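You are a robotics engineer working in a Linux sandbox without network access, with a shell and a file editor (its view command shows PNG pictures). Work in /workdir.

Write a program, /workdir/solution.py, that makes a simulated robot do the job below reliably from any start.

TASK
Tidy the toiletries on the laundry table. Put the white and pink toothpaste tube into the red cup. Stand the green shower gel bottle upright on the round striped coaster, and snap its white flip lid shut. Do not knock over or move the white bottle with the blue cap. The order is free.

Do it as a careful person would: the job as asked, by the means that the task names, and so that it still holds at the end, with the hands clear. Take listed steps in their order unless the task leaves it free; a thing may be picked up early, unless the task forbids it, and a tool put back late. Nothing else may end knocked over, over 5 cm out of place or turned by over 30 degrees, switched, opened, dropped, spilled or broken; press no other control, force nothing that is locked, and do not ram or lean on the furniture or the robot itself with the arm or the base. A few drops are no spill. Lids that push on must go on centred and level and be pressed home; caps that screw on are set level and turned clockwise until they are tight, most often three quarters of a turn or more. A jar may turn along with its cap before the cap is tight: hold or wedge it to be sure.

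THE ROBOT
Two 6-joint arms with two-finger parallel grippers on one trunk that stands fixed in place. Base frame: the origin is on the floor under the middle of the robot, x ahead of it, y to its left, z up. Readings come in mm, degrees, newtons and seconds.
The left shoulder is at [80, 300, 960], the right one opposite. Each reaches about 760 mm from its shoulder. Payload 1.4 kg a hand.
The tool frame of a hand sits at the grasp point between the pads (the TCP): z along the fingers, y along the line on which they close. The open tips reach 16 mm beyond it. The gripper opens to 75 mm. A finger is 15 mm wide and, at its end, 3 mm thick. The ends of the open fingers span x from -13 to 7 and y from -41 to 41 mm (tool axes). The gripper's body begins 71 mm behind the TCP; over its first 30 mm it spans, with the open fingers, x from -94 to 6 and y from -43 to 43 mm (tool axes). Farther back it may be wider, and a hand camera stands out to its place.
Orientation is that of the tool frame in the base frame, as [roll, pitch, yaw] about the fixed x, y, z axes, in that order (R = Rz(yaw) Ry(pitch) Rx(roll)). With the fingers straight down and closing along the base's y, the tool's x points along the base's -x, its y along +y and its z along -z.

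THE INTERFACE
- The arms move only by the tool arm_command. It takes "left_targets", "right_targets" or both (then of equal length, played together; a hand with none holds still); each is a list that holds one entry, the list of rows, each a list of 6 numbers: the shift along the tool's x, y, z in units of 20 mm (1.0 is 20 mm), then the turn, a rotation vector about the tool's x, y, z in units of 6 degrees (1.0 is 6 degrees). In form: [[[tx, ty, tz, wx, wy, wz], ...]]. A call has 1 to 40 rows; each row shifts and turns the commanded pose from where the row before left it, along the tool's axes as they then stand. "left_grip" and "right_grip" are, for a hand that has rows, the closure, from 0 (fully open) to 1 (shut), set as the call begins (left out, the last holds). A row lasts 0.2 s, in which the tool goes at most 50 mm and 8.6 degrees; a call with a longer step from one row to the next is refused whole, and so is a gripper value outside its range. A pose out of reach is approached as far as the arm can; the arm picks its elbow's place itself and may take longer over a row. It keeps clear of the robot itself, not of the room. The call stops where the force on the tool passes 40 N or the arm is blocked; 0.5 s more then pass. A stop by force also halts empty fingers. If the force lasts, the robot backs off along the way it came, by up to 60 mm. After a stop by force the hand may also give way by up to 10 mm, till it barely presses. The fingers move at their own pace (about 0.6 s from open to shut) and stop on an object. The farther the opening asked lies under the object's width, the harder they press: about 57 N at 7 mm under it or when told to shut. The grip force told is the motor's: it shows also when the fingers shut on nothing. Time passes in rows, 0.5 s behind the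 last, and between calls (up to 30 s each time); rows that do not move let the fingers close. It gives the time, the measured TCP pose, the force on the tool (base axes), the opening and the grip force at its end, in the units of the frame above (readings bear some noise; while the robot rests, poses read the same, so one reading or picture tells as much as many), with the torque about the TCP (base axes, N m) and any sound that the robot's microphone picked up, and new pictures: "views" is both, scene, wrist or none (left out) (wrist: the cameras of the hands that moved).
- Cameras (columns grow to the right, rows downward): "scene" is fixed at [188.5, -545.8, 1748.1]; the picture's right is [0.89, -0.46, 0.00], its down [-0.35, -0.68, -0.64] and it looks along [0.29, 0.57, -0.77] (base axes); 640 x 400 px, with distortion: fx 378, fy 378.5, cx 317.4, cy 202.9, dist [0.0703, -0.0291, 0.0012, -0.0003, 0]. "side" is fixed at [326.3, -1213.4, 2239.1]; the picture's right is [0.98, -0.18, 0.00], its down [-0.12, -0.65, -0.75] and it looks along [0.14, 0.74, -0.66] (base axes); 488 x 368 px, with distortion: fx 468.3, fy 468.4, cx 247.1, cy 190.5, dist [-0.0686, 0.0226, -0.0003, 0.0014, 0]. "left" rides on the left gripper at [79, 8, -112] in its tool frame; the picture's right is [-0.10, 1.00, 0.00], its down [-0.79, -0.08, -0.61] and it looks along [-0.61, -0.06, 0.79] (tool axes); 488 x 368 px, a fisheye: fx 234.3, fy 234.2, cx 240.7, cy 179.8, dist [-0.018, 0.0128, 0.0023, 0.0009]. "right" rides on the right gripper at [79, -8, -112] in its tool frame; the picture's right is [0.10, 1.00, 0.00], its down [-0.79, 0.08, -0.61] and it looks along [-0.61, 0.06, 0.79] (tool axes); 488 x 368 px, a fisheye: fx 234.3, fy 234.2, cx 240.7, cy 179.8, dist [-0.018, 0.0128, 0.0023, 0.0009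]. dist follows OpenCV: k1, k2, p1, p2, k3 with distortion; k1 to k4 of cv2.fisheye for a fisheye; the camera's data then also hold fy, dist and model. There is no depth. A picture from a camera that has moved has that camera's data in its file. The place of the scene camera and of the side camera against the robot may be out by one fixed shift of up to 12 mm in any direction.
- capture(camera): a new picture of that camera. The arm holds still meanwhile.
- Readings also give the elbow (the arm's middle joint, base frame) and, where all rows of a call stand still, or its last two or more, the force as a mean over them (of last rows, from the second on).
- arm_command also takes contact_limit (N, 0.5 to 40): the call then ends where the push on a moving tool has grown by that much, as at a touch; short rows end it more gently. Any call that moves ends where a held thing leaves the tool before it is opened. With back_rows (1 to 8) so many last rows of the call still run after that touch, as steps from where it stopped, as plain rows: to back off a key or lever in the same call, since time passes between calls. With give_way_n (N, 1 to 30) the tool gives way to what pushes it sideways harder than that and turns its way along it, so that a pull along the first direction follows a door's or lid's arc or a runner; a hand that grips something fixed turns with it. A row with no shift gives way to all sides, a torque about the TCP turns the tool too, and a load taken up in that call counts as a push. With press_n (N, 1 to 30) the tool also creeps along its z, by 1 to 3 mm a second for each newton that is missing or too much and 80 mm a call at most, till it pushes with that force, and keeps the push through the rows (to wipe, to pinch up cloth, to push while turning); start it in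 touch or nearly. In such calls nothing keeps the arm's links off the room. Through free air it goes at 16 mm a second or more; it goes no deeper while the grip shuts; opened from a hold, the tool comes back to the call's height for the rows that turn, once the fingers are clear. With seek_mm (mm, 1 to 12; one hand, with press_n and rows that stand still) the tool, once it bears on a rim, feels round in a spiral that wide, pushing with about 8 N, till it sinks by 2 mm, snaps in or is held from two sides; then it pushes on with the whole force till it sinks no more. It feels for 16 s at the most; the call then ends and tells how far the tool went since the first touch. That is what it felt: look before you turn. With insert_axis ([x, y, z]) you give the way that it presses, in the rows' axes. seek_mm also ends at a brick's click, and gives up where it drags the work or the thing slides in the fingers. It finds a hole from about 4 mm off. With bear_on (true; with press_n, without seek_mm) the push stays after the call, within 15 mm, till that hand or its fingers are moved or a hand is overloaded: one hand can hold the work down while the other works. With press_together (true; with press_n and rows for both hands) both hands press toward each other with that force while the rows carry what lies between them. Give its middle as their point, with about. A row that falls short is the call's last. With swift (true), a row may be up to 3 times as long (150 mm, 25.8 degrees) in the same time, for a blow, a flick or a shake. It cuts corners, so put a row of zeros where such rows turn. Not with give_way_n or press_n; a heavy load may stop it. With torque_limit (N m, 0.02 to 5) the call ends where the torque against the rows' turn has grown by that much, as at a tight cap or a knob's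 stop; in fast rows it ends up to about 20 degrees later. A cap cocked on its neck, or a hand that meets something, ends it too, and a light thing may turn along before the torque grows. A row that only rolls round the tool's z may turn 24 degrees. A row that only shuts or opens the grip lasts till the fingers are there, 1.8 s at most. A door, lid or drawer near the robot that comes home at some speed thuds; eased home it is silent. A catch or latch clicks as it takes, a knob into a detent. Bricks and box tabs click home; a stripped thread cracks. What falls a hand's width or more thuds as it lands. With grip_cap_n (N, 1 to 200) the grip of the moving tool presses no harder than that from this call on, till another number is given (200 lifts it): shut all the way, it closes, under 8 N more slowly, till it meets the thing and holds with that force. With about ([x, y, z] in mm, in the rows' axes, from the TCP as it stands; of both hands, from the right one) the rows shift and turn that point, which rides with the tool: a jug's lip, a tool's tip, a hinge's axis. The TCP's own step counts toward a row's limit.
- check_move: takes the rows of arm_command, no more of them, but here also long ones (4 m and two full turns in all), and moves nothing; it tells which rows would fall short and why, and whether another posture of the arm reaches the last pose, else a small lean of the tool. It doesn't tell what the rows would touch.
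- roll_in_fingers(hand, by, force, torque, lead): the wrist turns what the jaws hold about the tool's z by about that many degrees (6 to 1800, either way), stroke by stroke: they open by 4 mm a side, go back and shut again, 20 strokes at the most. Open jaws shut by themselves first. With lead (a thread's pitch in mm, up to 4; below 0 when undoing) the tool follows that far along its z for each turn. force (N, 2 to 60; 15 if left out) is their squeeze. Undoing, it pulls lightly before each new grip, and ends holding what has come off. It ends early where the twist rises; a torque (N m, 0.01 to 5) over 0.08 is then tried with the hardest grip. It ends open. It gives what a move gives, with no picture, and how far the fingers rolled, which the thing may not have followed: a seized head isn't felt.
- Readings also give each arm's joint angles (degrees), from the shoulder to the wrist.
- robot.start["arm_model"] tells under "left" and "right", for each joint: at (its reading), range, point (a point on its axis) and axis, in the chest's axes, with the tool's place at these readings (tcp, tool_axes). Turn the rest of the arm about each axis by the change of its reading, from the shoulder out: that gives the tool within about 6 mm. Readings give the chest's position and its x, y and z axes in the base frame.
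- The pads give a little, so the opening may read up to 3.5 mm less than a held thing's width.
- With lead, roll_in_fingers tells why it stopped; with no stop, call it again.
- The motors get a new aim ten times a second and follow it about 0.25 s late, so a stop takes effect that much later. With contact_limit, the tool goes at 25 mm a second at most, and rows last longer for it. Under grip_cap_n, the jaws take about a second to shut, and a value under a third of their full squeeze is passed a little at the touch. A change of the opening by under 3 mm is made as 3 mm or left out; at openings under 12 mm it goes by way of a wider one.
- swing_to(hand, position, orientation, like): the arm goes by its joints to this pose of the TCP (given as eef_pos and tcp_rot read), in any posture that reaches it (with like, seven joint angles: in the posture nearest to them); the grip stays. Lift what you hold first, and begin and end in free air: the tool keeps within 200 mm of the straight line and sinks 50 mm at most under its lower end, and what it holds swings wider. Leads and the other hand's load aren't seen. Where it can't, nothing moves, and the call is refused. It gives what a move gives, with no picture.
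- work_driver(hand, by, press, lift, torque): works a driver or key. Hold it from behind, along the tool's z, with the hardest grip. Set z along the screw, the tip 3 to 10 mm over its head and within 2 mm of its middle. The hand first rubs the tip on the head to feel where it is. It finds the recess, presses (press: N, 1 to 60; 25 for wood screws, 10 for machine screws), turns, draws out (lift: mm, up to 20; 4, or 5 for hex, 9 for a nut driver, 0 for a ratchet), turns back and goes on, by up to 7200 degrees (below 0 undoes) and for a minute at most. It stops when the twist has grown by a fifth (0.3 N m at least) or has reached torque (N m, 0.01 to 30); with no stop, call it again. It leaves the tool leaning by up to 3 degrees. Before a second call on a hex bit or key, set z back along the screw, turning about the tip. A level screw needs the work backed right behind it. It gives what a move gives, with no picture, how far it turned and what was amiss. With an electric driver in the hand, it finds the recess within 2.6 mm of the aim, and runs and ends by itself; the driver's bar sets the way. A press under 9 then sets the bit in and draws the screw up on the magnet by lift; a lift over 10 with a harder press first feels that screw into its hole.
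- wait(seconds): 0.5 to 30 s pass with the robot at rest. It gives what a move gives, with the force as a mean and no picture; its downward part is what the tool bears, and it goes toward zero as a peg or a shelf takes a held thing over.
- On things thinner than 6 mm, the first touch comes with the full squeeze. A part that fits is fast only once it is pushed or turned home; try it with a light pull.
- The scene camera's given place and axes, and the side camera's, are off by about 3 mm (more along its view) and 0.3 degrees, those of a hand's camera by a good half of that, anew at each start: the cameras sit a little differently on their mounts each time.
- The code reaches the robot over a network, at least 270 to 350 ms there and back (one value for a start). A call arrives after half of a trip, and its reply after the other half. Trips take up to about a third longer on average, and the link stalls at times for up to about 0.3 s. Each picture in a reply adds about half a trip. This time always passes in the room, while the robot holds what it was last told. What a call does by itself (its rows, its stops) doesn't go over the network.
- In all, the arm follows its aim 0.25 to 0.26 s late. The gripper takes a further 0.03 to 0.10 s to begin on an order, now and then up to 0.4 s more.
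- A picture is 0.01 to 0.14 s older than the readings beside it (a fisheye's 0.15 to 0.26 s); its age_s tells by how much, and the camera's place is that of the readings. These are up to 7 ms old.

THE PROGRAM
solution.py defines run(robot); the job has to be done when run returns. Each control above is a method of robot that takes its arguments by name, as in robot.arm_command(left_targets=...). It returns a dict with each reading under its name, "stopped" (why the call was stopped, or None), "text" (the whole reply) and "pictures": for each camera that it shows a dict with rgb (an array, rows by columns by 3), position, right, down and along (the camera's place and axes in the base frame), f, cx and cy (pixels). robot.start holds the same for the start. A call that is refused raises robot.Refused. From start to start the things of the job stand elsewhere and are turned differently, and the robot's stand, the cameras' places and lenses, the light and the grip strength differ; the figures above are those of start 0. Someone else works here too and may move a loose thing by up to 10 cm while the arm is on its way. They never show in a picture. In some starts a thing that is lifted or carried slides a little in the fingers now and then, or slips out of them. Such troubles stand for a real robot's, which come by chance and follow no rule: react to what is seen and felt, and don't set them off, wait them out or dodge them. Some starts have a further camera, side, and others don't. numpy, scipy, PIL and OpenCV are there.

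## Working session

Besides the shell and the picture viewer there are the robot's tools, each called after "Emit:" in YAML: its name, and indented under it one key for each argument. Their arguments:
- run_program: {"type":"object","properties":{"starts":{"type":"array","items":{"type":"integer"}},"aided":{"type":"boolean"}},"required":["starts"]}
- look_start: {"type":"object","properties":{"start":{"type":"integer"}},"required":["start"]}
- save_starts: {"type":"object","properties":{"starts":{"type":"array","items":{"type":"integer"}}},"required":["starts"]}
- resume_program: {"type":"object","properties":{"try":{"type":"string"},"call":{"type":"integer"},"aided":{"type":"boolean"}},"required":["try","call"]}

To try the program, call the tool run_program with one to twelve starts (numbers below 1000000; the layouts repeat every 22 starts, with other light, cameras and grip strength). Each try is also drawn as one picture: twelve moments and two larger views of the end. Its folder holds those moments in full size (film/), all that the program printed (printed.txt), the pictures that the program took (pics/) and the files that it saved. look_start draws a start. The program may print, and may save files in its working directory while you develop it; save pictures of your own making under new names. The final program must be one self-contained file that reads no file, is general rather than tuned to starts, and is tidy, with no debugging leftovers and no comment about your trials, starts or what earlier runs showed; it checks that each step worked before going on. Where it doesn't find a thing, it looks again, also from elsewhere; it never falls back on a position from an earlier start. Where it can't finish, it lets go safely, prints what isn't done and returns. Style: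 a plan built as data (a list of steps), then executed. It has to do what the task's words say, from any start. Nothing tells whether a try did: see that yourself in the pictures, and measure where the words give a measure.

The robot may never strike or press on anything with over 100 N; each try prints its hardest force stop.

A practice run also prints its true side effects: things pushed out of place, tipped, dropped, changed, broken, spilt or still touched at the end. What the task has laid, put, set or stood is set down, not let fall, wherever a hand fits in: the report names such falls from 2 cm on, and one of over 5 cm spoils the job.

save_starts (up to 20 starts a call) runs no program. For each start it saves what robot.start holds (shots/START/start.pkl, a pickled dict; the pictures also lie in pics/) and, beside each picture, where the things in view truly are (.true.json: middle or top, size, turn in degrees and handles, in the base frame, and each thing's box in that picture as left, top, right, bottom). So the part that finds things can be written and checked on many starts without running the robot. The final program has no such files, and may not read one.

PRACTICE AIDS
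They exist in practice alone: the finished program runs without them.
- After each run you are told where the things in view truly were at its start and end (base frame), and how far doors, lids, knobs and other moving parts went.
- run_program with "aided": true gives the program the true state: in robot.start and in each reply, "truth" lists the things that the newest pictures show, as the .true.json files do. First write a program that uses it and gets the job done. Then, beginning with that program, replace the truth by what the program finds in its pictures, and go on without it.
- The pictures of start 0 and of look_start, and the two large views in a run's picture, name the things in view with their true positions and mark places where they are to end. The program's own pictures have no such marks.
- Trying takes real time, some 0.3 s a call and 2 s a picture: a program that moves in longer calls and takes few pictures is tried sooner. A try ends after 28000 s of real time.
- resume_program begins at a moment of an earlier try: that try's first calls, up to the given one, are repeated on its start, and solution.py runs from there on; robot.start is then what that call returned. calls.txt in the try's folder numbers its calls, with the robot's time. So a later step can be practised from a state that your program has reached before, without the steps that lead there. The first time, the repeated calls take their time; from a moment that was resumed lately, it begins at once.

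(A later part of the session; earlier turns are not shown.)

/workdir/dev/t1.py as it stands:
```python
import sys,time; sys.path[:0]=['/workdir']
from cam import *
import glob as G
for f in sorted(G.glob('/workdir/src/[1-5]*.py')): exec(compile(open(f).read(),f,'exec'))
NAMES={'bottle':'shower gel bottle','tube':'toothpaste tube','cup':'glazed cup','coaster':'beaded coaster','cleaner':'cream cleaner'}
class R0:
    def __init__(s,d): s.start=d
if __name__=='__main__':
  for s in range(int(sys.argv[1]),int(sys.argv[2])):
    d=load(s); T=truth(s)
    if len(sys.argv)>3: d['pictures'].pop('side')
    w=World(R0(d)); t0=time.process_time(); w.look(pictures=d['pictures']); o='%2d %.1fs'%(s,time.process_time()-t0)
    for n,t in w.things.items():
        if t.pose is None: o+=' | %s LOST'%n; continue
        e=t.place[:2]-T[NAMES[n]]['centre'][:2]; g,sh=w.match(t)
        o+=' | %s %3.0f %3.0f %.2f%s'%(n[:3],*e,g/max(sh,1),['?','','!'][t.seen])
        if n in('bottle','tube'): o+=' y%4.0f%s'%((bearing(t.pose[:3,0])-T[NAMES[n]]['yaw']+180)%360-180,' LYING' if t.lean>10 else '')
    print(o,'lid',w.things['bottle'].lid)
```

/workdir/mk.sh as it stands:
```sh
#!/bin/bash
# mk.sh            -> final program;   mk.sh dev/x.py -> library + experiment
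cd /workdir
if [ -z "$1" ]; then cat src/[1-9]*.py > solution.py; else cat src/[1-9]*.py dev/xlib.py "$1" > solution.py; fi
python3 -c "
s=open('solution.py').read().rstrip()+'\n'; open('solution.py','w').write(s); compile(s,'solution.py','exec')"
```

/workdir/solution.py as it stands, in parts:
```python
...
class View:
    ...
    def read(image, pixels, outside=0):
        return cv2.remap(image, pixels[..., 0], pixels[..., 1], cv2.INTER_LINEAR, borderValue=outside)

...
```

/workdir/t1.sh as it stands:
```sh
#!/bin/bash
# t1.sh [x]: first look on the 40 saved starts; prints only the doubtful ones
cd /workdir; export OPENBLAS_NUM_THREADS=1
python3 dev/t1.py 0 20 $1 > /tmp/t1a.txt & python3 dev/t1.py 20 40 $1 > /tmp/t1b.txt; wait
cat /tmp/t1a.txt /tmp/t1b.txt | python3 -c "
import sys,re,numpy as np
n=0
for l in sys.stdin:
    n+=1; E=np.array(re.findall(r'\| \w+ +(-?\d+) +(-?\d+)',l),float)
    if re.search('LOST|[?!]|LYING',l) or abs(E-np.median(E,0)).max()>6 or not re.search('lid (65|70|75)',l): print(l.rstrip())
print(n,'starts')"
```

```bash
cd /workdir; cat dev/t8.py; cat dev/replay.py; cat sh.sh; ls runs | tail -40
```

```text
# replay all looks of runs; print those with doubts or errors, and statistics
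import sys; sys.path[:0]=['/workdir','/workdir/dev']
from replay import *
from multiprocessing import Pool
drop=['side'] if 'x' in sys.argv else ()
def job(d):
    out=[]
    for k,l in enumerate(looks(d)):
        w=relook(d,l,drop); T=l['truth']; E={}
        for n,t in w.things.items():
            if t.pose is not None and NAMES[n] in T: E[n]=apply(t.pose,{'bottle':87.5,'tube':82.3,'cup':44.7,'coaster':4,'cleaner':103}[n]*UP)-T[NAMES[n]]['centre']
        c=np.median(list(E.values()),0); worst=max(np.abs(e-c).max() for e in E.values())
        lid=T.get('shower gel bottle flip lid',{}).get('now'); b=w.things['bottle']
        bad=worst>5 or any(t.pose is None or t.seen<0 for t in w.things.values()) or (lid is not None and b.lid is not None and abs(b.lid-lid)>11)
        out.append((d[-14:],k,bad,errs(w,T),[t.seen for t in w.things.values()],worst))
    return out
R=sum(Pool(2).map(job,sorted(G.glob('/workdir/runs/'+sys.argv[1]+'_*')),1),[])
for r in R:
    if r[2]: print(r[0],r[1],r[3])
print(len(R),'open:',dict(zip(KINDS,(np.array([r[4] for r in R])==0).sum(0).tolist())),'worst mean %.2f'%np.mean([min(r[5],10) for r in R]))
# replay.py RUNDIR|START [look numbers]: re-runs looks from their snapshots with the present code
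import sys,time; sys.path[:0]=['/workdir']
from cam import *
import glob as G, copy
for f in sorted(G.glob('/workdir/src/[1-9]*.py')): exec(compile(open(f).read(),f,'exec'))
exec(open('/workdir/dev/xlib.py').read())
src=open('/workdir/dev/log.py').read(); exec(src[src.index('def errs'):src.index('_look=World')])
class R0:
    def __init__(s,d): s.start=d
def restore(d,l,drop=()):
    st={'pictures':{c:pic(f'{d}/pics/000_{c}.png') for c in ('scene','side','left','right') if G.glob(f'{d}/pics/000_{c}.png') and (c!='side' or c in l['before']['cams'])}}
    for a in ('left','right'): st.update({a+'_eef_pos':[300,0,900],a+'_tcp_rot':[0,0,0],a+'_opening':75})
    w=World(R0(st)); b=l['before']; w.doubt=b['doubt'].copy()
    for c in w.cameras: c.pose=b['cams'][c.name].copy()
    for n,t in w.things.items(): vars(t).update(copy.deepcopy(b['things'][n]))
    for n,a in w.arms.items():
        vars(a).update(copy.deepcopy(b['arms'][n])); a.held=a.held and w.things[a.held]
    w.cameras=[c for c in w.cameras if c.name not in drop]
    return w
def relook(d,l,drop=()):
    w=restore(d,l,drop); w.look(*[w.arms[a] for a in l['arms']],pictures={c:pic(f) for c,f in l['files'].items()}); return w
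def overlay(w,out,k=2):
    ims=[]
    for v in w.views.values():
        im=cv2.resize(np.ascontiguousarray(v.lens['rgb'][:,:,::-1]),None,fx=k,fy=k,interpolation=cv2.INTER_CUBIC)
        for t in w.known:
            P,o,off,sure,ln,_=v.edges(t,w.known,3)
            if len(P):
                for (x,y),su,of in zip(v.pixels(P),sure,off): cv2.circle(im,(int((x+.5)*k),int((y+.5)*k)),1,(0,255,0) if su>.3 and abs(of)<1.5 else (0,0,255),-1)
        ims.append(im)
    if out: sheet(ims,2,out)
    return ims
if __name__=='__main__':
    d=sys.argv[1] if '/' in sys.argv[1] else rundir(sys.argv[1]); L=looks(d)
    for k in [int(a) for a in sys.argv[2:] if a.isdigit()] or range(len(L)):
        t0=time.process_time(); w=relook(d,L[k],['side'] if 'x' in sys.argv else ()); print(k,''.join(a[0] for a in L[k]['arms']),'%.1fs'%(time.process_time()-t0),errs(w,L[k]['truth']))
        if 'v' in sys.argv: overlay(w,'/workdir/viz/o.png',1.4)
        if 'm' in sys.argv:
            for t in w.known: print('    ',t.name,[(*(int(x) for x in v.match(t,w.known)),*(int(x) for x in v.colour_match(t,w.known))) for v in w.views.values()])
#!/bin/bash
# sh.sh START [RUN]: compact log (held thing only)
d=$(ls -d /workdir/runs/${2}*_start$1 | tail -1)
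python3 - $d <<'P'
import sys,re
last=None
for l in open(sys.argv[1]+'/log.txt'):
    l=l.rstrip()
    if ' settle ' in l and 'stopped' not in l or ' let_go n0' in l: continue
    if l.startswith('LOOK'):
        p=l.split(' | '); keep=[q for q in p[1:6] if q[:3] in('bot','tub') and not re.search(r'^\w+ (-?[0-4] ){3}l[0-2]/[0-2]$',q) or re.search(r'[!]|LOST|@',q) or max([abs(int(x)) for x in re.findall(r' (-?\d+)',q)[:3]]+[0])>6]
        print(p[0].split(' #')[0].replace('LOOK','L'),*keep,sep=' | ')
    else:
        l=re.sub(r' t\d+| n\d+| e \[[^\]]*\] [\d.]+| Fz \S+| lid \S+|; the commanded.*|stopped in row \d+ \(\w+ hand\)','',l); print(re.sub(r' +',' ',l)[:130])
P
032_start88
032_start90
032_start91
032_start92
032_start94
032_start96
032_start97
034_start94
035_start107
035_start109
035_start111
035_start129
035_start131
035_start85
035_start88
035_start96
036_start200
036_start201
036_start202
036_start203
036_start204
036_start205
036_start206
036_start207
036_start208
036_start209
036_start210
036_start211
037_start212
037_start213
037_start214
037_start215
037_start216
037_start217
037_start218
037_start219
037_start220
037_start221
038_start221
040_start221
```

```bash
cd /workdir; export OPENBLAS_NUM_THREADS=1; ./sh.sh 81 031 | tail -22; echo; ./sh.sh 92 032 | tail -20; echo; ./sh.sh 100 032 | tail -20; python3 dev/replay.py /workdir/runs/031_start81 18 19 20 m | grep -v -E 'cup \[|cleaner|coaster \[|bottle \['; python3 dev/replay.py /workdir/runs/032_start92 17 18 19 m| grep -v -E 'cup \[|cleaner|coaster \[|bottle \['
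```

```text
 l#63 set_down [ 610 332 1074] lift 3 op 38.2 44.1 B[598, 328, 1005] y-14 tilt 0
 l#64 set_down [ 610 332 1063] lift 0 op 38.0 43.8 B[597, 328, 996] y-15 tilt 0
 l#67 let_go [ 558 306 1091] lift 0 op 75.0 0.0
L13 | tub 6 3 1 l0/0
 l#70 travel [ 460 51 1051] lift 0 op 75.0 0.1
L14 | tub 7 3 1 l0/0
 l#73 travel [ 428 -39 1039] lift 0 op 75.0 0.0
L15 | tub 6 3 1 l0/0
 l#77 grasp [ 431 -74 1022] lift 0 op 75.0 0.1
 l#78 grasp [ 435 -98 1013] lift 0 op 75.0 0.1
 l#81 take_up [ 437 -99 1032] lift 1 op 17.8 12.2 T[431, -101, 998] y-81 tilt 1
L16 | tub 5 3 4 l1/1
 l#85 travel [ 593 -59 1103] lift 1 op 17.8 11.5 T[590, -69, 1070] y-48 tilt 10
L17 | tub 6 5 1 l10/10
 l#89 travel [ 679 -39 1133] lift 1 op 17.8 12.5 T[678, -47, 1089] y-29 tilt 14
L18 | tub 9 4 4 l16/16
 l#96 set_down [ 710 -56 1095] lift 1 op 17.8 11.5 T[705, -58, 1071] y-28 tilt 3
 l#100 set_down [ 708 -56 1020] lift 0 op 17.5 10.3 T[707, -59, 989] y-28 tilt 7
 l#103 let_go [ 651 -26 1025] lift 0 op 57.5 0.0
L19 | tub? -3 5 -0 l17/0
 l#106 travel [ 257 303 1127] lift 0 op 57.5 0.1
L20 | tub? -3 5 -1 l17/0

L12 | tub 5 -1 0 l0/0
 l#72 travel [ 255 249 1122] lift 0 op 74.8 0.1
 r#73 travel [ 436 -237 1076] lift 0 op 75.0 0.0
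L13 | bot 5 1 -1 l0/0 | tub 5 -1 0 l0/0
 r#76 travel [ 541 -231 1049] lift 0 op 75.0 0.0
L14 | bot 5 2 -1 l0/0 | tub 5 -1 0 l0/0
 r#80 grasp [ 573 -210 1033] lift 0 op 75.0 0.0
 r#81 grasp [ 592 -198 1023] lift 0 op 75.0 0.0
 r#86 take_up [ 594 -200 1041] lift 1 op 15.8 12.9 T[590, -200, 1000] y-152 tilt 1
L15 | bot 5 2 -1 l0/0
 r#90 travel [ 628 -11 1106] lift 1 op 15.8 13.1 T[634, -6, 1067] y-149 tilt 17
L16 | bot 5 2 -1 l0/0 | tub 5 0 1 l17/17
 r#94 travel [ 686 65 1126] lift 1 op 15.8 13.8 T[695, 71, 1088] y-149 tilt 22
L17 | bot 5 1 -1 l0/0 | tub 4 1 1 l22/22
 r#100 set_down [ 718 82 1046] lift 1 op 15.8 13.3 T[726, 87, 1009] y-150 tilt 22
 r#102 set_down [ 720 84 1026] lift 0 op 15.8 12.6 T[727, 89, 989] y-149 tilt 20
 r#105 let_go [ 665 51 1022] lift 0 op 55.9 0.0
L18 | bot 5 2 -1 l0/0 | tub 4 -1 -3 l4/0
 r#108 travel [ 255 -251 1126] lift 0 op 55.9 0.1
L19

L11
 l#68 travel [ 252 249 1127] lift 0 op 74.5 0.1
 r#69 travel [ 474 -220 1060] lift 0 op 74.9 0.1
L12
 r#72 travel [ 575 -204 1038] lift 0 op 74.9 0.0
L13
 r#75 grasp [ 603 -179 1022] lift 0 op 74.9 0.0
 r#76 grasp [ 621 -163 1013] lift 0 op 74.9 0.0
 r#81 take_up [ 624 -165 1031] lift 1 op 18.6 13.9 T[623, -162, 999] y37 tilt 1
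L14
 r#85 travel [ 632 -93 1069] lift 1 op 18.6 14.0 T[633, -87, 1039] y29 tilt 5
L15 | tub 2 -3 -0 l5/5
 r#89 travel [ 671 -16 1140] lift 1 op 18.6 13.5 T[676, -10, 1112] y24 tilt 16
L16 | tub 2 -1 0 l16/16
 r#96 set_down [ 699 -5 1032] lift 1 op 18.6 13.4 T[704, 4, 1003] y25 tilt 15
 r#98 set_down [ 699 -5 1017] lift 0 op 18.6 13.1 T[704, 4, 989] y25 tilt 14
 r#101 let_go [ 643 -32 1024] lift 0 op 58.5 0.0
L17 | tub -11 -10 -3 l12/0
 r#104 travel [ 255 -250 1124] lift 0 op 58.5 0.1
L18
18 l 1.8s  | cup? 6 3 -0 | cle 4 3 -0 | bot 3 3 -1 l1/0 | coa 6 2 0 | tub 9 4 4 l16/16 | lid 0/-0.0
     tube [(1, 8, 0, 2), (164, 116, 668, 669)]
19 l 0.8s  | cup 6 3 -0 | cle 4 3 -0 | bot 3 2 -1 l1/0 | coa 6 2 0 | tub -3 5 -1 l17/0 | lid 0/-0.0
     tube [(22, 40, 1, 5), (59, 75, 0, 0)]
20 lr 9.6s  | cup 6 3 0 | cle 5 3 -0 | bot 4 3 -1 l1/0 | coa 6 2 0 | tub 6 2 2 l3/0 | lid 0/-0.0
     tube [(34, 40, 0, 5), (0, 5, 0, 0), (33, 40, 9, 8)]
17 r 1.1s  | cup 5 0 -0 | cle 6 1 -0 | bot 5 1 -1 l0/0 | coa 5 1 0 | tub 4 1 1 l22/22 | lid 0/-0.0
     tube [(50, 53, 40, 51), (179, 147, 464, 465)]
18 r 6.1s  | cup 3 1 -0 | cle 5 1 -0 | bot 5 1 -1 l0/0 | coa 5 1 0 | tub? -9 -7 -5 l20/0 | lid 0/-0.0
     tube [(5, 32, 0, 7), (51, 68, 0, 0)]
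19 lr 1.2s  | cup 4 1 -0 | cle? 5 1 -0 | bot 4 1 -1 l0/0 | coa 4 1 0 | tub 4 -1 -2 l2/0 | lid 0/-0.0
     tube [(32, 37, 7, 7), (30, 39, 2, 8), (16, 24, 0, 0)]
```

```bash
cd /workdir; export OPENBLAS_NUM_THREADS=1; awk 'length>110 {print FILENAME": "FNR": "length}' src/*.py; grep -n -i -E 'trial|start [0-9]|run [0-9]|debug|todo|truth|pickle|open\(' src/*.py; python3 -m pyflakes --version 2>/dev/null; ./mk.sh; md5sum solution.py; wc solution.py; python3 - <<'E'
import ast,re
s=open('solution.py').read(); t=ast.parse(s)
names=set()
for n in ast.walk(t):
    if isinstance(n,(ast.FunctionDef,ast.ClassDef)): names.add(n.name)
for n in t.body:
    if isinstance(n,ast.Assign):
        for x in n.targets:
            for y in ast.walk(x):
                if isinstance(y,ast.Name): names.add(y.id)
print([n for n in names if len(re.findall(r'\b'+n+r'\b',s))<2])
E
time ./t1.sh
```

```text
src/6_ways.py:112:            if not is_open(a, b):
7fb9f798a631ed89cae45b0cbf24b32b  solution.py
 1694 10324 85296 solution.py
['run']
28 3.0s | cup   1  -5 1.03 | cle   2  -3 1.07 | bot  -1  -4 1.17 y   0 | coa   1  -3 0.94 | tub   1  -4 1.19 y   1 lid 80
40 starts
real	1m48.289s
user	3m5.528s
sys	0m0.715s
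```

```bash
cd /workdir; rm -rf src_v7; cp -r src src_v7; md5sum solution.py
```

```text
7fb9f798a631ed89cae45b0cbf24b32b  solution.py
```

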